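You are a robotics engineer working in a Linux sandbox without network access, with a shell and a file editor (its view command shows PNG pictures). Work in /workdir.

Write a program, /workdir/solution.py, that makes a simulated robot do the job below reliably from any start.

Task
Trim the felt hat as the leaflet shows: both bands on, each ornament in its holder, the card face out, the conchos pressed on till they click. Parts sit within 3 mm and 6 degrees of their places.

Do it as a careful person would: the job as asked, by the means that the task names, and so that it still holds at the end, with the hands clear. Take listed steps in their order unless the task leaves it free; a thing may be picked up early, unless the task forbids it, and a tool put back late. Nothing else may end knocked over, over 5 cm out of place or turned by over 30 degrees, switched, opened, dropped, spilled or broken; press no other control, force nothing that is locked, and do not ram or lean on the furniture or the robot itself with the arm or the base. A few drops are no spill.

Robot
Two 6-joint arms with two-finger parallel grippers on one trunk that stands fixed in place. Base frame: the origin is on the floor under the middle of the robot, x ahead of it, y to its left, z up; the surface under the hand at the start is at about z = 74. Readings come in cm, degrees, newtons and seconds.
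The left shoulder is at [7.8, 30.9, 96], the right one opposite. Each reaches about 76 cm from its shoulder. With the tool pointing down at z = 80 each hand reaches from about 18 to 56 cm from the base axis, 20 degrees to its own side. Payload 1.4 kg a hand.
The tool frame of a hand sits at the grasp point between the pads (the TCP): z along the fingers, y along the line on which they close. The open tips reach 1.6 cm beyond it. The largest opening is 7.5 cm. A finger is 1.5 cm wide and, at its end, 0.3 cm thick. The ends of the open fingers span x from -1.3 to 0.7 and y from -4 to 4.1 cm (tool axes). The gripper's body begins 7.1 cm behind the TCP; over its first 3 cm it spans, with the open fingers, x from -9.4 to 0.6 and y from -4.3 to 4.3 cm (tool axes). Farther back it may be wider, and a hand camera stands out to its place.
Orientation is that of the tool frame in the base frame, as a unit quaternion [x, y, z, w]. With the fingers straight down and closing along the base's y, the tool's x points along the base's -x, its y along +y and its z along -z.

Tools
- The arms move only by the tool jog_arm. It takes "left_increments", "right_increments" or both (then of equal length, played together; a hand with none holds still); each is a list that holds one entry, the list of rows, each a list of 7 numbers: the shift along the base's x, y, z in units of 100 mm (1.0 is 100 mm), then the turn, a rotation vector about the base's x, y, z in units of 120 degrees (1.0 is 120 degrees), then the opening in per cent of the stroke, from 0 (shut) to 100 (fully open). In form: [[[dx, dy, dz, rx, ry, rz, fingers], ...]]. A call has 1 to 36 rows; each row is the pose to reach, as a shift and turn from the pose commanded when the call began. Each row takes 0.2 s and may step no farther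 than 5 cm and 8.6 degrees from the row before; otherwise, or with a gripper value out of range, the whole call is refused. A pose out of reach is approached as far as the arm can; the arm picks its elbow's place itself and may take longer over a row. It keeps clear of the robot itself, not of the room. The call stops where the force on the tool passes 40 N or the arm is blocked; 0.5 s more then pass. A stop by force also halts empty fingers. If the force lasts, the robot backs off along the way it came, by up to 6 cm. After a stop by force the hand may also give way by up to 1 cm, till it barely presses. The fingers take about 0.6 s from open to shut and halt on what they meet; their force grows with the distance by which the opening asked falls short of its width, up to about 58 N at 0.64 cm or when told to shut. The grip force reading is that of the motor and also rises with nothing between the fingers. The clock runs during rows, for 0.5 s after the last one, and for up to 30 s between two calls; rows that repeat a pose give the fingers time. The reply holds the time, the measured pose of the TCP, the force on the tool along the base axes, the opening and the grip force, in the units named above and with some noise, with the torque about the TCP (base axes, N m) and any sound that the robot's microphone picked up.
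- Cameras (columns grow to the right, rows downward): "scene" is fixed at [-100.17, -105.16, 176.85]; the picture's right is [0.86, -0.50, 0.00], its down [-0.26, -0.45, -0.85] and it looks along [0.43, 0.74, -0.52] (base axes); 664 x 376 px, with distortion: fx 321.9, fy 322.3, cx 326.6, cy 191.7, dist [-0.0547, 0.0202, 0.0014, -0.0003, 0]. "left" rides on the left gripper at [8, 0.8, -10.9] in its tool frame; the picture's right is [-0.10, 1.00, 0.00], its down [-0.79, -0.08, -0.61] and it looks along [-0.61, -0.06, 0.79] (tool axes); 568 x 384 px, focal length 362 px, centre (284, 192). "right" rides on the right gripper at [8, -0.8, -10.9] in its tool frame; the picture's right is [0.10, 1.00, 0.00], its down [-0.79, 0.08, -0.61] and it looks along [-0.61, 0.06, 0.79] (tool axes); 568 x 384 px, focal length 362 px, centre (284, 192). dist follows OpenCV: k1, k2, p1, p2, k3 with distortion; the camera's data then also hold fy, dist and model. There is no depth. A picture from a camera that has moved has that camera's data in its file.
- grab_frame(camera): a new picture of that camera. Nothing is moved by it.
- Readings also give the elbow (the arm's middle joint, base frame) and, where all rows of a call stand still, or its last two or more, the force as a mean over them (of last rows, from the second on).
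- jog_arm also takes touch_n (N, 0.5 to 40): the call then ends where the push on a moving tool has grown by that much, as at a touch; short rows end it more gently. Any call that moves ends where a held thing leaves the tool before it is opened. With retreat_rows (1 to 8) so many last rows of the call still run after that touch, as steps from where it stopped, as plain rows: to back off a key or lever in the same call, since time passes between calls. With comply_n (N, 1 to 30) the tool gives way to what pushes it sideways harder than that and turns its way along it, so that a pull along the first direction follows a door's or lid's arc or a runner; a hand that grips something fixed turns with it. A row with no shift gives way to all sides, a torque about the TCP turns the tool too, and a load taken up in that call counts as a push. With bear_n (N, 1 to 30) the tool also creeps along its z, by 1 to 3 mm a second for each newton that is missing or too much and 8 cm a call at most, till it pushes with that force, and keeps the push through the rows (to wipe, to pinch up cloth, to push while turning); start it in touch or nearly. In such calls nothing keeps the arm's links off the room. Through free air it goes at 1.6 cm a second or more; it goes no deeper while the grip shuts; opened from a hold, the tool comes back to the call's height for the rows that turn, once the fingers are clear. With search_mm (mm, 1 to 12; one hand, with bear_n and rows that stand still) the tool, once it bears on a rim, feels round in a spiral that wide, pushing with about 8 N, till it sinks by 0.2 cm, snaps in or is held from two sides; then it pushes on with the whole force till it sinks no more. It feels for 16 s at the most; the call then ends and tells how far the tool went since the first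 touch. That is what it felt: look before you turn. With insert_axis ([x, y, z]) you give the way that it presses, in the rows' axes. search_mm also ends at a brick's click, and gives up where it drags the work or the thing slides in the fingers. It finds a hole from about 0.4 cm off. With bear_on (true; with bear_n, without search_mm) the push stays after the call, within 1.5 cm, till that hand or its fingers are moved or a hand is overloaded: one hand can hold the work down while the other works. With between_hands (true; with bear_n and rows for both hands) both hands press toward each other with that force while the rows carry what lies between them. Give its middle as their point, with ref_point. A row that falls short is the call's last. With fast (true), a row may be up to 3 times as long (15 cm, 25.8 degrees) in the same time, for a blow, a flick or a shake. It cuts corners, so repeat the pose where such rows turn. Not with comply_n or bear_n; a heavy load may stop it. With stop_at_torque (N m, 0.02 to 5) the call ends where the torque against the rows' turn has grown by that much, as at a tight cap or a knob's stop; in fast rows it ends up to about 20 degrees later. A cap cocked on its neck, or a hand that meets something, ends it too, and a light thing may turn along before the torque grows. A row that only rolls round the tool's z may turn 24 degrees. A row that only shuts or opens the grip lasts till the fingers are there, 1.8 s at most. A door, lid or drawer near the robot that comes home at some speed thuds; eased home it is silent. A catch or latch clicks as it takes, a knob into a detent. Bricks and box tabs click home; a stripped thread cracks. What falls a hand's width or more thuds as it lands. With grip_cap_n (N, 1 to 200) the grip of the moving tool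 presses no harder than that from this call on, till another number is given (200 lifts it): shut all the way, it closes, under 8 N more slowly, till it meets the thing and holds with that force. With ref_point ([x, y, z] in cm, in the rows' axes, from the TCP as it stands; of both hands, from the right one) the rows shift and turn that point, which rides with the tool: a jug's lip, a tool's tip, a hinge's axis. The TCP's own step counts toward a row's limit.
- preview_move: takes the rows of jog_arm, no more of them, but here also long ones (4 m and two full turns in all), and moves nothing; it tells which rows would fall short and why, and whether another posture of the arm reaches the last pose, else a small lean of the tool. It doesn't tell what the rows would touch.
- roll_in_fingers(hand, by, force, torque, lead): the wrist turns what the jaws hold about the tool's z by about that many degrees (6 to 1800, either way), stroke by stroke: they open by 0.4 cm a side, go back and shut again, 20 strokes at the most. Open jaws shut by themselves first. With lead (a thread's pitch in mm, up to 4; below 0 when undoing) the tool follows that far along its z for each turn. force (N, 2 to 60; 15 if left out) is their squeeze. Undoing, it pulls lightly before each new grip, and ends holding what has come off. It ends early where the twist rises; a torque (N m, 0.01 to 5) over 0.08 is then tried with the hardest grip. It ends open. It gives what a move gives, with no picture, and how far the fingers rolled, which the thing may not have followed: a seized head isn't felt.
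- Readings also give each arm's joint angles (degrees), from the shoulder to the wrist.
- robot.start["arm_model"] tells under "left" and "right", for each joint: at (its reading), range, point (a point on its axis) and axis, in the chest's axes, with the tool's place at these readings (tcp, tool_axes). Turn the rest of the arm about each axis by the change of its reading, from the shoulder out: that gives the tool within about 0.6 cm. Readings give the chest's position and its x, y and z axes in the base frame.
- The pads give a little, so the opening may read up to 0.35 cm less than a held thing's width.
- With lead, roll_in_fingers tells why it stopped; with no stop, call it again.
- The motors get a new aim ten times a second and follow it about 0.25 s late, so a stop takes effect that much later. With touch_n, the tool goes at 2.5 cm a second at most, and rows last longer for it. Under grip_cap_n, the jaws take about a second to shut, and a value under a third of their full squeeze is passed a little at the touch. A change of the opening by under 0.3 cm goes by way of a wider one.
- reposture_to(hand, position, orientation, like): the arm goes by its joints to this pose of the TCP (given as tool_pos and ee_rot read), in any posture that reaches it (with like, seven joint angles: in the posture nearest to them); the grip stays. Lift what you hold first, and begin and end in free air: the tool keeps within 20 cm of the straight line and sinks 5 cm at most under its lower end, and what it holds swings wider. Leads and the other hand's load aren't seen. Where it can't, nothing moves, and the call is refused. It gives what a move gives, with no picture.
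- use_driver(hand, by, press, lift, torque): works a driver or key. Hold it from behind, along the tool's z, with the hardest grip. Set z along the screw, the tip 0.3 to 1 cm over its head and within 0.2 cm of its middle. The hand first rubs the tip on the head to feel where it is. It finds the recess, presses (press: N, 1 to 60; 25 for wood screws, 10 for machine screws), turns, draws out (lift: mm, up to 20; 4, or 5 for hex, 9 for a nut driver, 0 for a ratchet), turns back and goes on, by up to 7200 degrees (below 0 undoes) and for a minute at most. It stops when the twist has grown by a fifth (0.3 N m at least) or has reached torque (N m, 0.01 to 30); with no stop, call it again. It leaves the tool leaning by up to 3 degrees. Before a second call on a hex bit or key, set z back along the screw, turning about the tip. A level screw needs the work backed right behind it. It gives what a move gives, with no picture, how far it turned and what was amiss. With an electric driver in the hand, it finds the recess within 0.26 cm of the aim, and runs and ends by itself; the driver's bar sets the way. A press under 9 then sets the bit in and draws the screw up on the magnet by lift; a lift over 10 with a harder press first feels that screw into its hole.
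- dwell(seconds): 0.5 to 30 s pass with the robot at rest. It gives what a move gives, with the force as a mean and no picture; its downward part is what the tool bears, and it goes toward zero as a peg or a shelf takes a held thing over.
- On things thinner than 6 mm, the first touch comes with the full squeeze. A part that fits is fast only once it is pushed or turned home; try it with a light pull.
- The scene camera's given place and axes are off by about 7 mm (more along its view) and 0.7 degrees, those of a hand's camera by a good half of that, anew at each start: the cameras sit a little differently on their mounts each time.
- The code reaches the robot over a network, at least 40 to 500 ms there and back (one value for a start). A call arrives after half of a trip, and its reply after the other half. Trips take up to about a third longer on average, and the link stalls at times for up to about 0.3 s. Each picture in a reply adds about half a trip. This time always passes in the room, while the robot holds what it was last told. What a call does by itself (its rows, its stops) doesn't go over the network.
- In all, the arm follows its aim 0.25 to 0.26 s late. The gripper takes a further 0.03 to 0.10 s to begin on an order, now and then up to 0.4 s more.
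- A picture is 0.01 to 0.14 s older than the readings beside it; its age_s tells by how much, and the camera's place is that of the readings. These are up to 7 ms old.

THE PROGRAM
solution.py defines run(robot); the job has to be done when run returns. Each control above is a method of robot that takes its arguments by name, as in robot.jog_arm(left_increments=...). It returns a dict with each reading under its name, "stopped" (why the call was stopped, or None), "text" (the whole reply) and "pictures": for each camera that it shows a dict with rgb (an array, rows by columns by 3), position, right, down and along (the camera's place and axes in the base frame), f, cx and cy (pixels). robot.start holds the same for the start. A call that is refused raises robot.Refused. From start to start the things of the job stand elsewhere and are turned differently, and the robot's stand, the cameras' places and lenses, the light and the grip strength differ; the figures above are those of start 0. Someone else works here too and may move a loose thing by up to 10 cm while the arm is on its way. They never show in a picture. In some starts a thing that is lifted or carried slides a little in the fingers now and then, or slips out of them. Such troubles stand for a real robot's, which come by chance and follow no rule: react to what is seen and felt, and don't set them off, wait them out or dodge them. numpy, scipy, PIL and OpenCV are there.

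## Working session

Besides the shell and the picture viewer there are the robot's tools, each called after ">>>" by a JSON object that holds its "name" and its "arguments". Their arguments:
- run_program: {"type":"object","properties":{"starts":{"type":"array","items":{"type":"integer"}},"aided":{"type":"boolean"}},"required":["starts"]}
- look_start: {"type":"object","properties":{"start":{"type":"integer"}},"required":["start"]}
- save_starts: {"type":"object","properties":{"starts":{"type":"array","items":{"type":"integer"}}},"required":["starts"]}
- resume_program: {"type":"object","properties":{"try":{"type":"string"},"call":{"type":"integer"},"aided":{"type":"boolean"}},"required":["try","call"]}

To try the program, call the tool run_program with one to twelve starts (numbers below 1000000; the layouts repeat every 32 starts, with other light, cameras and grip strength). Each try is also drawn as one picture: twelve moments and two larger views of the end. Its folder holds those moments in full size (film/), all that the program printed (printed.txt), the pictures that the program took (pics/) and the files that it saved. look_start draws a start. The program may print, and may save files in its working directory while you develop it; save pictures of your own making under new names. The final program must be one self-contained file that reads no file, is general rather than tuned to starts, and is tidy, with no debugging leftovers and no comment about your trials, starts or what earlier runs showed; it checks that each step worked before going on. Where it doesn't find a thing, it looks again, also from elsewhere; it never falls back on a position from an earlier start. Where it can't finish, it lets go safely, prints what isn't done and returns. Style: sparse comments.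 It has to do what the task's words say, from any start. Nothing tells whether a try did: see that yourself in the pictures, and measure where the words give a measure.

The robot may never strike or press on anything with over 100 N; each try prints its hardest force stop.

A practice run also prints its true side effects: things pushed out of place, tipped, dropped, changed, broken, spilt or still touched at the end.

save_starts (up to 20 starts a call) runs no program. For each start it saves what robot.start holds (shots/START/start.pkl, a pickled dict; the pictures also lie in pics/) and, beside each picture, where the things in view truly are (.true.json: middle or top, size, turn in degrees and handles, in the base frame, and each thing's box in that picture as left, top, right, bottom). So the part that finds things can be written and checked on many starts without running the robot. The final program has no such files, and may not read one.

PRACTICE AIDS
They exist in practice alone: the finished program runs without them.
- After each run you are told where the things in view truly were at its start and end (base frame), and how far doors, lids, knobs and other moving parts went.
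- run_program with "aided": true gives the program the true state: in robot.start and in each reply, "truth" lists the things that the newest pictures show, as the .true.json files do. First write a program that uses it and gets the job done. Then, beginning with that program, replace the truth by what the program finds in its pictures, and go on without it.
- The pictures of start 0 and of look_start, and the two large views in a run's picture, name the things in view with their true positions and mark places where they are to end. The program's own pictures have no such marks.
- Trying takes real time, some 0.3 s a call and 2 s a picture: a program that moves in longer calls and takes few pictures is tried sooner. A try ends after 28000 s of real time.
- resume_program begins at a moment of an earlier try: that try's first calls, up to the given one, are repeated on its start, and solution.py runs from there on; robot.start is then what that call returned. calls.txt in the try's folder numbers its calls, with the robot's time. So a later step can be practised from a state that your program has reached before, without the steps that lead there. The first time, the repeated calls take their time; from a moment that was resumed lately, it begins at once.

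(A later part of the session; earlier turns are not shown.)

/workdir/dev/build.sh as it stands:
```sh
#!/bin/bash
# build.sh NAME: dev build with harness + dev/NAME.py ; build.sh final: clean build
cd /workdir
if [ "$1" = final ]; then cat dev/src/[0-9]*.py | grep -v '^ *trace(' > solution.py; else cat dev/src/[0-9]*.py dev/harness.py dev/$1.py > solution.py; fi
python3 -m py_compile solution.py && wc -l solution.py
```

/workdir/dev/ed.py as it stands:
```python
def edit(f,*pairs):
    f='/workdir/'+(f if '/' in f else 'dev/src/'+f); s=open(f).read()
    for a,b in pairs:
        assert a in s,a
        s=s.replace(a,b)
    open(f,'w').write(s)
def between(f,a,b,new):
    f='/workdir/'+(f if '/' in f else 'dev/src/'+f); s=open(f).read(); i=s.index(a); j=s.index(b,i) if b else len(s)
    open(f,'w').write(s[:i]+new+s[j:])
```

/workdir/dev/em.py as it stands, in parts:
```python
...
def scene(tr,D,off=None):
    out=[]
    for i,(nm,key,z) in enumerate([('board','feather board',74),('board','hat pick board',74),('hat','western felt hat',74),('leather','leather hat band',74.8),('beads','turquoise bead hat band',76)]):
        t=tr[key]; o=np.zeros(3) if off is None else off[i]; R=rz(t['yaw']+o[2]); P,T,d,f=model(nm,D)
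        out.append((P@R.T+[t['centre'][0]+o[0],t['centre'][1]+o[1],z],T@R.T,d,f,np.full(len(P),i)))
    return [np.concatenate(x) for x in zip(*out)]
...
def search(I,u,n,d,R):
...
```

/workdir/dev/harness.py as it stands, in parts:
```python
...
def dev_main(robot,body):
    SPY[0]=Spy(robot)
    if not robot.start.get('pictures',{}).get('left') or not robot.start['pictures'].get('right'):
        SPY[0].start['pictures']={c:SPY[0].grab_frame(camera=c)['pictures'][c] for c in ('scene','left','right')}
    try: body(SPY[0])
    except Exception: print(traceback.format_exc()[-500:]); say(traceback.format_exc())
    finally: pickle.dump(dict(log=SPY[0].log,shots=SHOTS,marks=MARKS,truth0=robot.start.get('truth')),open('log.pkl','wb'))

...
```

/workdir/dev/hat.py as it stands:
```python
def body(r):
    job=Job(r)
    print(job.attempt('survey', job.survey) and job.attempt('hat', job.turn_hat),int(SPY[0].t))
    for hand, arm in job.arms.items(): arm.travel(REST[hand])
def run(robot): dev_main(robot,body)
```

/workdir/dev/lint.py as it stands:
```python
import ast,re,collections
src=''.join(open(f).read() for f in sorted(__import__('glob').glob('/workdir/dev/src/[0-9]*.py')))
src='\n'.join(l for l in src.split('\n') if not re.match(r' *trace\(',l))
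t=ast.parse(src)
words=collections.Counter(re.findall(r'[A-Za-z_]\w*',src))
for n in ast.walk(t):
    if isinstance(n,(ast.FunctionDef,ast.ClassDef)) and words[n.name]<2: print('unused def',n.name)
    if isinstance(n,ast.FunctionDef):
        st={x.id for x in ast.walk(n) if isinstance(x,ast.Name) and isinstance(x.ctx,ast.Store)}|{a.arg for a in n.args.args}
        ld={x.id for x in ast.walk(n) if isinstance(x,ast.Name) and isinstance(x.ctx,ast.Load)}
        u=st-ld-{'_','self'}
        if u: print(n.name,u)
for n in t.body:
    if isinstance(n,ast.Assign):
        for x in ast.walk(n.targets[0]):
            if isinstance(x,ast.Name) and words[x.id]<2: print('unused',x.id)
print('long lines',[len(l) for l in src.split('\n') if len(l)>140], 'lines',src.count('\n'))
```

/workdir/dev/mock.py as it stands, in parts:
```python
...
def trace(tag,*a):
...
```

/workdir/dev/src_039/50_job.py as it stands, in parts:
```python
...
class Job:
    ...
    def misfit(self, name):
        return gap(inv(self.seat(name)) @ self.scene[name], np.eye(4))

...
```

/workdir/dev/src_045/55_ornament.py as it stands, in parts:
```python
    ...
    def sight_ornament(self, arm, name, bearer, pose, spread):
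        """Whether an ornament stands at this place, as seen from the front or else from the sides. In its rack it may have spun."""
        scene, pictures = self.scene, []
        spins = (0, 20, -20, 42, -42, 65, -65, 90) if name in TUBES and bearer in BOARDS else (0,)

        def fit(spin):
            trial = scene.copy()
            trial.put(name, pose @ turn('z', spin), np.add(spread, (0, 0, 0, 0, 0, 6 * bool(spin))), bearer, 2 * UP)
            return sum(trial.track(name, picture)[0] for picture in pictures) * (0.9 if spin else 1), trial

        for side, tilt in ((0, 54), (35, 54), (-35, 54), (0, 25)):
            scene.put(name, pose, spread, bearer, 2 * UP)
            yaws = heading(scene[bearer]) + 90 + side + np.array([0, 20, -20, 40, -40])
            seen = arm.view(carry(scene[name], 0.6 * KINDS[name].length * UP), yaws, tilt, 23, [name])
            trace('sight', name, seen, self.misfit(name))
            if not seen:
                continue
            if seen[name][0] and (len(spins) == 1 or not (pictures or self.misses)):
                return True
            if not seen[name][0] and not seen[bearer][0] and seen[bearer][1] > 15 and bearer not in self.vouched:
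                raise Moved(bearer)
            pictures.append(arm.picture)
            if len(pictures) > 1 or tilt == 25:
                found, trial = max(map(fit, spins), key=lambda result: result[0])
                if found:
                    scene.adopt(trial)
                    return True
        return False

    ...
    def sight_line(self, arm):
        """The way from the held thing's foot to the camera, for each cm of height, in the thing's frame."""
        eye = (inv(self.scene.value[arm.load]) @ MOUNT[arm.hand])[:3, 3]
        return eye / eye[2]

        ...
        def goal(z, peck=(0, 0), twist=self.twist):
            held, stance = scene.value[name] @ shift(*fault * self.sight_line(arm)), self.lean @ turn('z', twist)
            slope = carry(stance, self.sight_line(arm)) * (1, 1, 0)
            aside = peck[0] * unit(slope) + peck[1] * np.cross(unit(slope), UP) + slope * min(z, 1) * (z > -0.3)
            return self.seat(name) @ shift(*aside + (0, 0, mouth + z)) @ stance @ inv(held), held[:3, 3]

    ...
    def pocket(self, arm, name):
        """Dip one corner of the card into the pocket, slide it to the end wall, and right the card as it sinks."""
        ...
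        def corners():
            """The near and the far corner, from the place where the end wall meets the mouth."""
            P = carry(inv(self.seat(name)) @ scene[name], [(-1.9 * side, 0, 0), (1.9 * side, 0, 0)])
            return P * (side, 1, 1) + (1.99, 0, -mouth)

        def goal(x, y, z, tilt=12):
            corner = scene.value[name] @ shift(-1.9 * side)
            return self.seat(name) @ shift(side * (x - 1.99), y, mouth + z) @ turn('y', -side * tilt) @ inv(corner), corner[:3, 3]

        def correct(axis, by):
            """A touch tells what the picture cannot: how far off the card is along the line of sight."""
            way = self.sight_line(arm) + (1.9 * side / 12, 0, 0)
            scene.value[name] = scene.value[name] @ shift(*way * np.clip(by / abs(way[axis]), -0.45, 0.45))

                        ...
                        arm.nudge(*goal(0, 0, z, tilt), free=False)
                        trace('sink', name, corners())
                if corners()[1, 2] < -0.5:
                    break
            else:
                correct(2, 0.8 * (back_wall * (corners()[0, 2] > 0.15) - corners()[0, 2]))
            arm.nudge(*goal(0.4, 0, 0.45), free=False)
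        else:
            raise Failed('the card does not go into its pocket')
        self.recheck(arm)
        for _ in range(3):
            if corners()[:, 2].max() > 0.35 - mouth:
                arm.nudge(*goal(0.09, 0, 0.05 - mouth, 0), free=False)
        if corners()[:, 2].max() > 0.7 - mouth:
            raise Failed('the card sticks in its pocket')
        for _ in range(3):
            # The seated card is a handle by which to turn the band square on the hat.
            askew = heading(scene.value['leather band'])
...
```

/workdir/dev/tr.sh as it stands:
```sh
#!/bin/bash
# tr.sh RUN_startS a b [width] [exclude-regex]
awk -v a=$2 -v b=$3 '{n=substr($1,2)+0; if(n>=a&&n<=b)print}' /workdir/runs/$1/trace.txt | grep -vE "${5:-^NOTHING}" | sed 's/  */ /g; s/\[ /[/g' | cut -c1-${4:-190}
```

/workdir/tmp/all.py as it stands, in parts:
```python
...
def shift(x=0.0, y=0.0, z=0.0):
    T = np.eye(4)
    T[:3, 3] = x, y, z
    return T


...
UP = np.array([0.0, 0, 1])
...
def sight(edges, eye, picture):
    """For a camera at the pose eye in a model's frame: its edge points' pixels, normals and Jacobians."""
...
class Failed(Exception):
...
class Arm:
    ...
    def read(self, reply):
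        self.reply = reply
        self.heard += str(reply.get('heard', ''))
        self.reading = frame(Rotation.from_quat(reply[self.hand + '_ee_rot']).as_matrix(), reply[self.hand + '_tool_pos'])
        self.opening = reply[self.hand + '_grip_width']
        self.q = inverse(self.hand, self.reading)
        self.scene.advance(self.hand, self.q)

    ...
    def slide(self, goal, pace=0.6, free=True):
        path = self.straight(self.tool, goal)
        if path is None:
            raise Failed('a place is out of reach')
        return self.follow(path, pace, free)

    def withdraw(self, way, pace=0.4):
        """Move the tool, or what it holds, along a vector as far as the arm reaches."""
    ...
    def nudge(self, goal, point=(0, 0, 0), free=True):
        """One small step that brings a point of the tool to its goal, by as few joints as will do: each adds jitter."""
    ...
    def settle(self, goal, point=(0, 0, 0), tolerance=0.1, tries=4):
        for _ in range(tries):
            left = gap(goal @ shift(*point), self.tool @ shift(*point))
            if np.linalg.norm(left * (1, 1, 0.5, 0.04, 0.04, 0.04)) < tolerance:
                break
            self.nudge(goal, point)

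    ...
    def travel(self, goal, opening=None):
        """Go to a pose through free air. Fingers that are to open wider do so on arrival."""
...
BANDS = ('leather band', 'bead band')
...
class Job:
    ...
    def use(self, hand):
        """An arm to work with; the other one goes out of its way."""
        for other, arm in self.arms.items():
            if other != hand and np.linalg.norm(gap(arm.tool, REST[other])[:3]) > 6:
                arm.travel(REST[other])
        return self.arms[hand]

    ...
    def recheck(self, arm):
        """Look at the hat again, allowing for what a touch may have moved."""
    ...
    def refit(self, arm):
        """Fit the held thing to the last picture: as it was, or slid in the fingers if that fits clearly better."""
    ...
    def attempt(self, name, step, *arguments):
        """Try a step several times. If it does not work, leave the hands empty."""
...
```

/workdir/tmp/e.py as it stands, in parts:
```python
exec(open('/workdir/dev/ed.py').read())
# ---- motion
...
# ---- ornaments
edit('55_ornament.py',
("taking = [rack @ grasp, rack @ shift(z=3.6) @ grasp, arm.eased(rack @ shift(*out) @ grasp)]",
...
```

View /workdir/tmp/a.png

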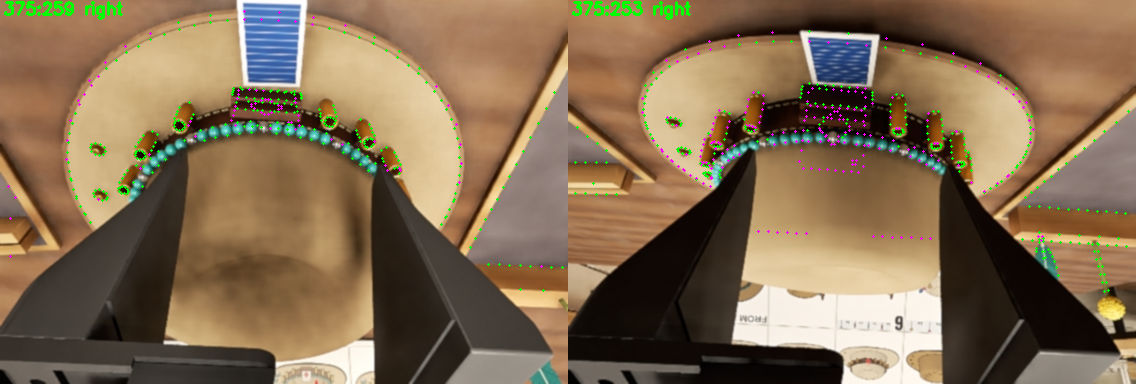

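```bash
cd /workdir && export OMP_NUM_THREADS=1 && python3 - <<'E'
exec(open('dev/ed.py').read())
between('55_ornament.py','''        def correct(axis, by):''','''        else:
            raise Failed('the card does not go into its pocket')''',
'''        def inside(corner, depth):
            return corners()[corner, 2] < -depth and corners()[corner, 1] > -0.33

        arm.travel(goal(1.2, -0.5, 2.4)[0])
        self.recheck(arm)
        if name in self.troubles:
            self.refit(arm)
        for back in (0.1, 0.15, 0, 0.28, 0.1, -0.1, 0.2):
            for x, y, z in ((0.8, -0.5, 1.1), (0.8, -0.35, 0.4)):
                arm.settle(*goal(x, y, z), 0.13, 3)
                self.recheck(arm)
            arm.settle(*goal(0.7, back, 0.25), 0.07, 3)
            for z in (-0.3, -0.65, -0.9):
                if corners()[0, 2] > -0.42:
                    arm.nudge(*goal(0.6, back, z), free=False)
            trace('dip', name, corners())
            if inside(0, 0.3):
                for x, z, tilt in ((0.05, -0.45, 9), (-0.35, -0.45, 9), (-0.3, -0.85, 8), (-0.25, -1.1, 6), (-0.1, -1.35, 3)):
                    if corners()[1, 2] > -0.55:
                        arm.nudge(*goal(x, 0, z, tilt), free=False)
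                        trace('sink', name, corners())
                    if tilt == 9:
                        self.recheck(arm)
                if inside(1, 0.5):
                    break
            elif (height := corners()[0, 2]) > -0.3:
                # A touch tells what the picture cannot: how far off the card is along the line of sight.
                fault = np.clip(0.8 * (back_wall * (height > 0.15) - height), -0.45, 0.45)
                scene.value[name] = scene.value[name] @ shift(*fault * (self.sight_line(arm) + (1.9 * side / 12, 0, 0)))
            arm.withdraw(max(0.9 - corners()[:, 2].min(), 0.6) * UP)
''')
edit('55_ornament.py',("(-35, 54), (0, 25)):","(-35, 54), (0, 45 if name == 'card' else 25)):"),("or tilt == 25:","or tilt < 54:"))
open('dev/k2.py','w').write('''
def body(r):
    job=Job(r)
    job.attempt('survey',job.survey); job.attempt('hat',job.turn_hat)
    for n in BANDS: job.attempt(n,job.fit_band,n)
    arm=job.use('right'); job.attempt('lift',job.lift_ornament,arm,'card')
    for k in range(3):
        try: job.pocket(arm,'card'); trace('release','card',job.misfit('card'))
        except Failed as e: trace('FAILED','card',e)
        arm.withdraw(1*UP); arm.withdraw(3*UP); arm.slide(shift(-2,2*(k-1),3)@arm.tool)
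    job.attempt('card',job.fit_ornament,'card')
def run(robot): dev_main(robot,body)
''')
E
python3 dev/lint.py; dev/build.sh k2
```

```text
unused def run
unused def __contains__
unused def __getitem__
long lines [] lines 2270
2402 solution.py
```

>>> {"name": "run_program", "arguments": {"starts": [375,368,373,331,303,329], "aided": true}}

```text
start 375: the program ran to its end; ended at 416 s after 229 calls; force stops 0; side effects: none; picture: runs/046_start375/film.png
truly, at the start (base frame, cm): western felt hat middle [41.9, -13.1, 79.6], turned -88.0 degrees; leather hat band middle [31.4, 17.9, 76.2], turned 93.0 degrees; turquoise bead hat band middle [31.3, -47.0, 76.0], turned -82.0 degrees; barred pheasant feather middle [49.1, 20.8, 82.6], turned -90.0 degrees; teal feather middle [49.4, 9.2, 82.0], turned -90.0 degrees; red feather middle [49.2, 26.6, 81.4], turned -90.0 degrees; dried button flower middle [49.2, 15.0, 80.3], turned -90.0 degrees; star hat pick middle [48.7, -53.2, 78.7], turned -82.0 degrees; heart hat pick middle [47.2, -41.8, 78.5], turned -82.0 degrees; daisy hat pick middle [47.9, -47.5, 78.6], turned -82.0 degrees; small playing card middle [46.2, -36.2, 77.8], turned -82.0 degrees; silver concho middle [45.0, 35.8, 74.5], turned 52.0 degrees; silver concho middle [50.2, 35.1, 74.5], turned 111.0 degrees; hat pick board middle [35.8, -46.4, 75.5], turned -82.0 degrees; feather board middle [37.5, 18.0, 75.9], turned -90.0 degrees
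truly, at the end (base frame, cm): western felt hat middle [41.9, -12.9, 79.6], turned -88.0 degrees; leather hat band middle [41.4, -13.0, 75.9], turned -89.0 degrees; turquoise bead hat band middle [41.9, -12.9, 77.7], turned -89.0 degrees; barred pheasant feather middle [49.1, 20.8, 82.6], turned -90.0 degrees; teal feather middle [49.4, 9.2, 82.0], turned -90.0 degrees; red feather middle [49.2, 26.6, 81.4], turned -90.0 degrees; dried button flower middle [49.2, 15.0, 80.3], turned -90.0 degrees; heart hat pick middle [47.2, -41.8, 78.5], turned -82.0 degrees; daisy hat pick middle [47.9, -47.5, 78.6], turned -82.0 degrees; small playing card middle [32.5, -13.8, 77.8], turned -88.0 degrees; feather board middle [37.5, 18.0, 75.9], turned -90.0 degrees; hat pick board middle [35.8, -46.4, 75.5], turned -82.0 degrees

start 368: the program ran to its end; ended at 360 s after 228 calls; force stops 0; side effects: none; picture: runs/046_start368/film.png
truly, at the start (base frame, cm): western felt hat middle [37.4, -4.5, 79.6], turned -90.0 degrees; leather hat band middle [27.6, 27.0, 76.2], turned -89.0 degrees; turquoise bead hat band middle [27.4, -36.0, 76.0], turned -93.0 degrees; barred pheasant feather middle [42.9, 30.5, 82.6], turned -89.0 degrees; teal feather middle [43.4, 18.9, 82.0], turned -89.0 degrees; red feather middle [42.8, 36.3, 81.4], turned -89.0 degrees; dried button flower middle [43.1, 24.7, 80.3], turned -89.0 degrees; star hat pick middle [43.4, -45.2, 78.7], turned -92.0 degrees; heart hat pick middle [44.0, -33.7, 78.5], turned -93.0 degrees; daisy hat pick middle [43.7, -39.5, 78.6], turned -92.0 degrees; small playing card middle [44.0, -28.0, 77.8], turned -93.0 degrees; silver concho middle [46.5, 40.2, 75.1], turned -12.0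 degrees; silver concho middle [34.3, 45.3, 74.5], turned -104.0 degrees; hat pick board middle [31.9, -36.2, 75.5], turned -93.0 degrees; feather board middle [31.3, 27.5, 75.9], turned -89.0 degrees
truly, at the end (base frame, cm): western felt hat middle [37.3, -4.7, 79.6], turned -91.0 degrees; leather hat band middle [36.8, -4.9, 75.9], turned -88.0 degrees; turquoise bead hat band middle [37.3, -4.8, 77.7], turned -86.0 degrees; barred pheasant feather middle [42.9, 30.5, 82.6], turned -89.0 degrees; teal feather middle [43.4, 18.9, 82.0], turned -89.0 degrees; red feather middle [42.9, 36.3, 81.4], turned -89.0 degrees; dried button flower middle [43.1, 24.7, 80.3], turned -89.0 degrees; star hat pick middle [43.4, -45.2, 78.7], turned -92.0 degrees; heart hat pick middle [43.7, -33.6, 78.5], turned -92.0 degrees; daisy hat pick middle [43.6, -39.4, 78.6], turned -92.0 degrees; small playing card middle [28.0, -5.8, 77.8], turned -88.0 degrees; silver concho middle [51.7, 33.6, 74.5], turned 13.0 degrees; feather board middle [31.3, 27.5, 75.9], turned -89.0 degrees; hat pick board middle [31.8, -36.2, 75.5], turned -92.0 degrees

start 373: the program ran to its end; ended at 541 s after 338 calls; force stops 0; side effects: none; picture: runs/046_start373/film.png
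truly, at the start (base frame, cm): western felt hat middle [45.4, -8.4, 79.6], turned 178.0 degrees; leather hat band middle [37.2, 22.0, 76.2], turned -90.0 degrees; turquoise bead hat band middle [38.4, -38.3, 76.0], turned -93.0 degrees; barred pheasant feather middle [52.6, 25.2, 82.6], turned -90.0 degrees; teal feather middle [52.9, 13.6, 82.0], turned -90.0 degrees; red feather middle [52.6, 31.0, 81.4], turned -90.0 degrees; star hat pick middle [54.3, -47.8, 78.7], turned -93.0 degrees; heart hat pick middle [55.0, -36.3, 78.5], turned -93.0 degrees; daisy hat pick middle [54.6, -42.0, 78.6], turned -93.0 degrees; silver concho middle [52.1, 39.4, 74.5], turned -144.0 degrees; hat pick board middle [42.9, -38.6, 75.5], turned -93.0 degrees; feather board middle [41.0, 22.4, 75.9], turned -90.0 degrees
truly, at the end (base frame, cm): western felt hat middle [45.0, -8.1, 79.6], turned -92.0 degrees; leather hat band middle [44.6, -8.1, 75.9], turned -93.0 degrees; turquoise bead hat band middle [45.1, -8.0, 77.7], turned -93.0 degrees; barred pheasant feather middle [52.6, 25.2, 82.6], turned -90.0 degrees; teal feather middle [52.9, 13.6, 82.0], turned -90.0 degrees; red feather middle [52.6, 31.0, 81.4], turned -90.0 degrees; dried button flower middle [52.7, 19.4, 80.3], turned -90.0 degrees; star hat pick middle [54.3, -47.8, 78.7], turned -93.0 degrees; heart hat pick middle [55.0, -36.3, 78.5], turned -93.0 degrees; daisy hat pick middle [54.7, -42.0, 78.6], turned -93.0 degrees; small playing card middle [35.7, -8.0, 77.8], turned -92.0 degrees; silver concho middle [68.1, 24.3, 74.5], turned 58.0 degrees; silver concho middle [61.6, 19.5, 74.5], turned 163.0 degrees; feather board middle [41.0, 22.4, 75.9], turned -90.0 degrees; hat pick board middle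 [42.9, -38.6, 75.5], turned -94.0 degrees

start 331: the program ran to its end; ended at 516 s after 335 calls; force stops 0; side effects: none; picture: runs/046_start331/film.png
truly, at the start (base frame, cm): western felt hat middle [34.9, -4.8, 79.6], turned 5.0 degrees; leather hat band middle [28.8, 27.6, 76.2], turned -90.0 degrees; turquoise bead hat band middle [25.0, -35.1, 76.0], turned -91.0 degrees; barred pheasant feather middle [44.1, 30.8, 82.6], turned -90.0 degrees; teal feather middle [44.4, 19.2, 82.0], turned -90.0 degrees; red feather middle [44.2, 36.6, 81.4], turned -90.0 degrees; star hat pick middle [41.3, -43.8, 78.7], turned -90.0 degrees; heart hat pick middle [41.4, -32.2, 78.5], turned -90.0 degrees; daisy hat pick middle [41.3, -38.0, 78.6], turned -90.0 degrees; small playing card middle [41.2, -26.6, 77.8], turned -91.0 degrees; silver concho middle [42.7, 44.4, 74.5], turned -31.0 degrees; hat pick board middle [29.5, -35.2, 75.5], turned -91.0 degrees; feather board middle [32.5, 28.0, 75.9], turned -90.0 degrees
truly, at the end (base frame, cm): western felt hat middle [34.7, -4.2, 79.6], turned -87.0 degrees; leather hat band middle [34.3, -4.4, 75.9], turned -86.0 degrees; turquoise bead hat band middle [34.8, -4.3, 77.7], turned -83.0 degrees; barred pheasant feather middle [44.1, 30.8, 82.6], turned -90.0 degrees; teal feather middle [44.4, 19.2, 82.0], turned -90.0 degrees; red feather middle [44.2, 36.6, 81.4], turned -90.0 degrees; dried button flower middle [44.2, 25.0, 80.3], turned -90.0 degrees; star hat pick middle [41.3, -43.8, 78.7], turned -90.0 degrees; heart hat pick middle [41.4, -32.2, 78.5], turned -90.0 degrees; small playing card middle [25.2, -5.5, 77.8], turned -86.0 degrees; feather board middle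 [32.5, 28.0, 75.9], turned -90.0 degrees; hat pick board middle [29.5, -35.2, 75.5], turned -91.0 degrees

start 303: the program ran to its end; ended at 379 s after 234 calls; force stops 0; side effects: none; picture: runs/046_start303/film.png
truly, at the start (base frame, cm): western felt hat middle [42.7, -14.1, 79.6], turned -90.0 degrees; leather hat band middle [35.1, 15.6, 76.2], turned -93.0 degrees; turquoise bead hat band middle [33.5, -44.7, 76.0], turned -92.0 degrees; barred pheasant feather middle [49.1, 20.8, 82.6], turned -90.0 degrees; teal feather middle [49.4, 9.2, 82.0], turned -90.0 degrees; dried button flower middle [49.2, 15.0, 80.3], turned -90.0 degrees; star hat pick middle [49.5, -53.7, 78.7], turned -92.0 degrees; heart hat pick middle [50.0, -42.2, 78.5], turned -92.0 degrees; daisy hat pick middle [49.8, -48.0, 78.6], turned -92.0 degrees; small playing card middle [49.9, -36.5, 77.8], turned -92.0 degrees; silver concho middle [32.5, 35.2, 74.5], turned 83.0 degrees; silver concho middle [53.2, 11.0, 75.0], turned -80.0 degrees; hat pick board middle [38.0, -44.8, 75.5], turned -92.0 degrees; feather board middle [37.5, 18.0, 75.9], turned -90.0 degrees
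truly, at the end (base frame, cm): western felt hat middle [42.8, -13.5, 79.6], turned -90.0 degrees; leather hat band middle [42.4, -13.7, 75.9], turned -88.0 degrees; turquoise bead hat band middle [42.9, -13.6, 77.7], turned -89.0 degrees; barred pheasant feather middle [49.1, 20.8, 82.6], turned -90.0 degrees; teal feather middle [49.4, 9.2, 82.0], turned -90.0 degrees; red feather middle [49.2, 26.6, 81.4], turned -90.0 degrees; dried button flower middle [49.2, 15.0, 80.3], turned -90.0 degrees; heart hat pick middle [50.0, -42.2, 78.5], turned -92.0 degrees; daisy hat pick middle [49.8, -48.0, 78.6], turned -92.0 degrees; small playing card middle [33.4, -14.5, 77.8], turned -88.0 degrees; silver concho middle [53.2, 11.0, 75.0], turned -80.0 degrees; silver concho middle [63.9, 9.1, 74.5], turned -162.0 degrees; hat pick board middle [38.0, -44.8, 75.5], turned -92.0 degrees; feather board middle [37.5, 18.0, 75.9], turned -90.0 degrees; hat trimming leaflet middle [71.0, -15.7, 87.3], turned -88.0 degrees

start 329: the program ran to its end; ended at 422 s after 227 calls; force stops 0; side effects: none; picture: runs/046_start329/film.png
truly, at the start (base frame, cm): western felt hat middle [39.3, -9.6, 79.6], turned -88.0 degrees; leather hat band middle [27.0, 24.2, 76.2], turned -83.0 degrees; turquoise bead hat band middle [27.9, -40.7, 76.0], turned -90.0 degrees; barred pheasant feather middle [44.2, 24.0, 82.6], turned -91.0 degrees; teal feather middle [44.3, 12.4, 82.0], turned -91.0 degrees; red feather middle [44.3, 29.8, 81.4], turned -91.0 degrees; dried button flower middle [44.2, 18.2, 80.3], turned -91.0 degrees; star hat pick middle [44.4, -49.1, 78.7], turned -89.0 degrees; heart hat pick middle [44.3, -37.5, 78.5], turned -89.0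 degrees; daisy hat pick middle [44.3, -43.3, 78.6], turned -89.0 degrees; small playing card middle [44.0, -31.9, 77.8], turned -90.0 degrees; silver concho middle [44.7, 41.7, 74.5], turned -13.0 degrees; hat pick board middle [32.4, -40.7, 75.5], turned -90.0 degrees; feather board middle [32.5, 21.3, 75.9], turned -91.0 degrees
truly, at the end (base frame, cm): western felt hat middle [34.6, -8.6, 79.6], turned -88.0 degrees; leather hat band middle [34.1, -8.7, 75.9], turned -89.0 degrees; turquoise bead hat band middle [34.6, -8.7, 77.7], turned -85.0 degrees; barred pheasant feather middle [44.2, 24.0, 82.6], turned -91.0 degrees; red feather middle [44.3, 29.8, 81.4], turned -91.0 degrees; dried button flower middle [44.2, 18.2, 80.3], turned -91.0 degrees; star hat pick middle [44.4, -49.1, 78.7], turned -89.0 degrees; daisy hat pick middle [44.3, -43.3, 78.6], turned -89.0 degrees; small playing card middle [25.2, -9.3, 77.8], turned -88.0 degrees; silver concho middle [53.8, 26.6, 74.5], turned 19.0 degrees; silver concho middle [17.6, -8.2, 74.5], turned -31.0 degrees; feather board middle [32.5, 21.3, 75.9], turned -91.0 degrees; hat pick board middle [32.3, -40.7, 75.5], turned -89.0 degrees
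27 122 FAILED hat the hat is not where it was
```

```bash
cd /workdir && for d in runs/046_start*; do echo "$(basename $d) dips $(grep -c 'dip card' $d/trace.txt) sinks $(grep -c 'sink card' $d/trace.txt) sq $(grep -c square $d/trace.txt)"; grep "release card" $d/trace.txt | sed 's/.*|//' | tr '\n' ';'; echo; done; for r in 046_start373; do grep -A1 -E "(dip|slid|sink|release) card" runs/$r/trace.txt | grep -v "^--\|look card" | sed 's/  */ /g' | awk '/^\[/{printf "\n%s",$0; next}{printf "%s",$0}' | cut -c1-150; done
```

```text
046_start303 dips 4 sinks 18 sq 3
 [ 0.49 -9.27  3.4 ] 0.00 2 74.80; [ 0.39 -9.37  3.4 ] 0.00 2 74.80; [ 0.44 -9.29  3.4 ] -1.00 3 74.80; [ 0.39 -9.27  3.5 ] 0.00 2 74.90;
046_start329 dips 4 sinks 18 sq 1
 [ 0.54 -9.36  3.5 ] 2.00 2 74.90; [ 0.64 -9.36  3.5 ] 1.00 1 75.00; [ 0.44 -9.36  3.4 ] 1.00 2 74.80; [ 0.34 -9.36  3.5 ] 1.00 2 75.00;
046_start331 dips 4 sinks 20 sq 6
 [ 0.53 -9.39  3.3 ] 2.00 1 74.80; [ 0.53 -9.39  3.3 ] 2.00 1 74.80; [ 0.43 -9.38  3.3 ] 2.00 1 74.80; [ 0.38 -9.3   3.4 ] 0.00 2 74.80;
046_start368 dips 4 sinks 20 sq 1
 [ 0.56 -9.34  3.4 ] 1.00 2 74.80; [ 0.5  -9.35  3.4 ] 0.00 2 74.80; [ 0.44 -9.46  3.4 ] 0.00 3 74.80; [ 0.49 -9.47  3.4 ] -1.00 3 74.80;
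046_start373 dips 5 sinks 20 sq 0
 [ 0.57 -9.33  3.6 ] 0.00 2 75.00; [ 0.61 -9.33  3.6 ] 0.00 2 75.00; [ 0.51 -9.44  3.4 ] 1.00 2 74.80; [ 0.37 -9.44  3.4 ] 1.00 2 74.90;
046_start375 dips 4 sinks 20 sq 2
 [ 0.5  -9.35  3.3 ] 3.00 1 74.80; [ 0.54 -9.36  3.4 ] 2.00 2 74.80; [ 0.49 -9.37  3.4 ] 0.00 2 74.80; [ 0.64 -9.36  3.3 ] 1.00 0 74.80;

[238 441s] dip card [[ 0.73 -0.11 -0.84] [ 4.44 -0.08 -0.02]] | [ 0.73 -9.42 4.4 ] 1.00 13 75.60
[239 442s] sink card [[ 0.15 0.08 -0.5 ] [ 3.88 0.09 0.26]] | [ 0.22 -9.36 4.7 ] 1.00 12 75.80
[241 444s] sink card [[-0.17 0.04 -0.5 ] [ 3.56 0.06 0.2 ]] | [-0.08 -9.38 4.7 ] 1.00 11 75.90
[243 445s] sink card [[-0.25 0.11 -0.88] [ 3.49 0.11 -0.22]] | [-0.08 -9.38 4.3 ] 1.00 10 75.50
[244 446s] sink card [[-0.1 0.22 -0.96] [ 3.67 0.2 -0.44]] | [ 0.22 -9.36 4.1 ] 1.00 8 75.40
[245 447s] sink card [[ 0.03 0.19 -1.18] [ 3.81 0.19 -0.86]] | [ 0.42 -9.34 3.8 ] 1.00 5 75.20
[247 449s] release card [ 0.1 0.15 0.28 -0.61 -1.8 -0.08] | [ 0.57 -9.33 3.6 ] 0.00 2 75.00
[261 464s] dip card [[ 0.55 0.1 -0.57] [ 4.24 0.11 0.29]] | [ 0.31 -9.34 4.7 ] 0.00 13 75.90
[262 464s] sink card [[ 0.26 0.18 -0.46] [ 3.99 0.19 0.28]] | [ 0.01 -9.36 4.7 ] 0.00 12 75.90
[264 466s] sink card [[-0.2 0. -0.43] [ 3.54 0.03 0.26]] | [-0.19 -9.36 4.8 ] 0.00 11 75.90
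[266 468s] sink card [[-0.19 0. -0.85] [ 3.55 0.01 -0.21]] | [ 0.07 -9.46 4.3 ] 1.00 10 75.50
[267 468s] sink card [[-0.05 0.13 -1. ] [ 3.72 0.12 -0.52]] | [ 0.27 -9.45 4.1 ] 1.00 8 75.30
[268 469s] sink card [[ 0.03 0.16 -1.17] [ 3.81 0.16 -0.87]] | [ 0.31 -9.44 3.8 ] 0.00 5 75.20
[270 471s] release card [ 0.03 0.06 0.24 -0.12 -1.42 -0.06] | [ 0.61 -9.33 3.6 ] 0.00 2 75.00
[288 489s] dip card [[ 0.66 -0.05 -0.29] [ 4.38 -0.06 0.5 ]] | [ 0.62 -9.53 5. ] 0.00 12 76.20
[300 499s] dip card [[ 0.66 0.1 -0.54] [ 4.37 0.12 0.25]] | [ 0.31 -9.34 4.4 ] 1.00 12 75.60
[301 500s] sink card [[ 0.26 0.03 -0.48] [ 3.99 0.08 0.25]] | [-0.09 -9.46 4.4 ] 1.00 11 75.60
[303 501s] sink card [[ 0.03 -0. -0.44] [ 3.77 0.03 0.26]] | [-0.09 -9.36 4.4 ] 1.00 11 75.60
[305 503s] sink card [[-0.06 -0.04 -0.76] [ 3.69 -0.02 -0.13]] | [ 0.07 -9.46 4.1 ] 2.00 10 75.30
[306 504s] sink card [[ 0. 0.03 -1.03] [ 3.77 0.04 -0.53]] | [ 0.27 -9.45 3.8 ] 2.00 8 75.10
[307 505s] sink card [[ 0.15 0.04 -1.23] [ 3.94 0.04 -0.95]] | [ 0.47 -9.44 3.5 ] 1.00 5 74.80
[309 507s] release card [ 0.19 0.07 0.27 -0.05 -1.22 0.19] | [ 0.51 -9.44 3.4 ] 1.00 2 74.80
[323 521s] dip card [[ 0.63 0.05 -0.63] [ 4.34 0.06 0.18]] | [ 0.31 -9.34 4.3 ] 0.00 13 75.50
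[324 522s] sink card [[ 0.23 0.09 -0.54] [ 3.97 0.11 0.16]] | [-0.09 -9.36 4.4 ] 1.00 11 75.50
[326 523s] sink card [[-0.03 -0.09 -0.54] [ 3.71 -0.07 0.14]] | [-0.09 -9.36 4.4 ] 1.00 11 75.60
[328 525s] sink card [[-0.04 -0.11 -0.88] [ 3.7 -0.08 -0.21]] | [ 0.07 -9.36 4.1 ] 2.00 10 75.30
[329 526s] sink card [[ 0.02 -0. -0.87] [ 3.78 0.02 -0.35]] | [ 0.17 -9.35 4. ] 2.00 8 75.30
[330 527s] sink card [[ 0.05 0.04 -1.1 ] [ 3.83 0.04 -0.79]] | [ 0.37 -9.44 3.7 ] 2.00 5 75.00
[333 529s] release card [-0.12 -0.05 0.25 -0.26 -1.09 0.35] | [ 0.37 -9.44 3.4 ] 1.00 2 74.90
[338 540s] sight card feather 39/40 leather 125/168 pick bo 34/35 card 49/56 hat 110/124 [-0.14 -0.04 0.13 -1.54 -0.32 0.36] | [ 0.37 -9.34 3.3 ] 1.00
```

```bash
cd /workdir && cat > dev/margins.py <<'E'
import sys,glob,re
for d in sorted(sum((glob.glob('/workdir/runs/%s_start*'%r) for r in sys.argv[1:]),[])):
    L=open(d+'/trace.txt').read().splitlines(); pk={}; pr=[]; n=0; fz=0
    for l in L:
        m=re.search(r'\] peck (\w+)',l)
        if m: pk[m[1]]=pk.get(m[1],0)+1
        if '] press 0.15' in l: n+=1
        if '] check concho' in l: pr.append('%d%s'%(n,re.sub(r'\s+',' ',l[l.rindex('(['):]))); n=0
    print(d.split('/')[-1],''.join(map(str,pk.values())),' '.join(pr),'drags',sum('plan drag' in l for l in L),'push',sum('push hat' in l for l in L),'calls',sum('CALL' in l for l in L))
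E
python3 dev/margins.py 044 045; dev/tr.sh 045_start373 340 362 170; grep -h "CALL" runs/045_start*/trace.txt | sed 's/.*CALL//' | cut -c1-90 | sed 's/[0-9.]\+/N/g' | sort | uniq -c | sort -rn | head
```

```text
044_start320 1112113 1([12.88 -4.48 1.1 ] 0) 1([13.8 0.04 1.1 ] 0) 2([12.82 4.42 1.1 ] 0) drags 0 push 0 calls 0
044_start322 1111111 2([12.8 -4.5 1.1] 0) 3([13.8 0. 1.1] 0) 1([12.9 4.4 1.1] 0) drags 0 push 0 calls 0
044_start323 1111111 9([12.9 -4.5 1.1] 0) 2([13.8 0. 1.1] 0) 1([12.9 4.4 1.1] 0) drags 0 push 0 calls 0
044_start324 1111111 1([12.88 -4.48 1.1 ] 0) 8([13.82 -0.02 1.1 ] 0) 1([12.85 4.53 1.2 ] 0) drags 0 push 0 calls 1
044_start326 1111111 1([12.8 -4.4 1.1] 0) 3([13.8 0.1 1.1] 0) 1([12.8 4.6 1.1] 0) drags 0 push 0 calls 0
044_start327 1111111 1([12.92 -4.29 1.1 ] 0) 1([13.84 -0.13 1.1 ] 0) 1([12.93 4.31 1.1 ] 0) drags 0 push 2 calls 0
044_start328 1112111 1([12.9 -4.4 1.1] 0) 1([13.8 0. 1.1] 0) 2([12.9 4.5 1.1] 0) drags 0 push 0 calls 0
044_start329 1111211 2([12.96 -4.35 1. ] 1) 1([13.71 0.12 1.1 ] 0) drags 11 push 0 calls 0
044_start330 1112112 1([12.9 -4.4 1.1] 0) 1([13.8 0.1 1.1] 0) 1([12.9 4.5 1.1] 0) drags 0 push 0 calls 0
044_start331 1111111 1([12.81 -4.6 1.1 ] 0) 1([13.82 -0.16 1.1 ] 0) 1([12.94 4.41 1. ] 2) drags 0 push 0 calls 0
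044_start334 1111111 1([12.86 -4.45 1.1 ] 0) 1([13.71 0.08 1.1 ] 0) 8([12.85 4.55 1.1 ] 0) drags 0 push 0 calls 0
044_start347 1112231 2([12.9 -4.4 1.1] 0) 1([12.9 4.5 1.1] 0) 2([13.8 0. 1.1] 0) drags 0 push 0 calls 0
045_start355 1111111 1([12.9 -4.5 1.1] 0) 3([13.8 0. 1.1] 0) 1([12.9 4.4 1.1] 0) drags 0 push 0 calls 0
045_start361 1113111 1([12.82 -4.52 1.1 ] 0) 2([13.8 -0.04 1.1 ] 0) 2([12.88 4.48 1.1 ] 0) drags 0 push 1 calls 0
045_start366 1111111 1([12.95 -4.43 1.1 ] 0) 1([13.81 0.12 1.1 ] 0) 1([12.86 4.25 1.1 ] 0) drags 0 push 0 calls 0
045_start368 1111111 1([12.88 -4.38 1.1 ] 0) 1([13.8 0.04 1.1 ] 0) 1([12.92 4.53 1.1 ] 0) drags 0 push 0 calls 0
045_start369 1211211 1([12.9 -4.4 1.1] 0) 1([13.8 0. 1.1] 0) 1([12.9 4.5 1.2] 0) drags 0 push 0 calls 0
045_start370 1114121 1([12.92 -4.53 1.1 ] 0) 1([13.8 -0.14 1.1 ] 0) 2([12.98 4.37 1.1 ] 0) drags 0 push 0 calls 0
045_start371 1111111 2([12.9 -4.4 1.1] 0) 1([13.8 -0.1 1.1] 0) 2([12.9 4.4 1.1] 0) drags 0 push 0 calls 0
045_start373 1211111 1([12.88 -4.48 1.1 ] 0) 1([13.8 -0.06 1.1 ] 0) 4([12.93 4.33 1.1 ] 0) drags 0 push 0 calls 0
045_start375 1112111 2([12.82 -4.42 1.1 ] 0) 4([13.8 0.06 1.1 ] 0) 2([12.78 4.48 1.1 ] 0) drags 0 push 0 calls 0
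045_start380 1121131 1([12.93 -4.39 1.1 ] 0) 1([13.84 0.11 1.1 ] 0) 3([12.86 4.44 1.1 ] 0) drags 0 push 3 calls 0
045_start382 1111121 1([12.88 -4.48 1.1 ] 0) 2([13.71 -0.12 1.1 ] 0) 1([12.84 4.33 1.1 ] 0) drags 0 push 0 calls 0
045_start383 1111111 1([12.85 -4.55 1.1 ] 0) 1([13.8 -0.18 1.1 ] 0) 2([12.86 4.35 1.1 ] 0) drags 0 push 0 calls 2
[342 591s] refit concho 1 (26.25 25) [0.02 0. -0.03 0.03 -0.55 0. ]
[350 611s] take concho 1 leather 23/33 hat 24/27 concho 0/38
[350 611s] FAILED concho 1 the concho 1 is not where it was
[356 624s] inspect concho 1 ((49 0) (50 0)) [27.83 -13.06 74.01] ([25.8 -8.4 74.5] 0)
[360 634s] inspect concho 1 ((61 0) (61 0)) [27.81 -13.09 74.01] ([27.7 -13.4 74.5] 0)
[360 634s] fetch concho 1 1.41 right 10.00
      1  ["left hand out of reach, approached as far as the arm can: row N (row N: the arm would m
      1  ["left hand out of reach, approached as far as the arm can: row N (row N: the arm would
```

```bash
cd /workdir && rm -rf dev/src_047 && cp -r dev/src dev/src_047 && dev/build.sh final && grep -c "trace" solution.py; grep -n "misfit\|tru(\|tc(" solution.py
```

```text
2270 solution.py
0
```

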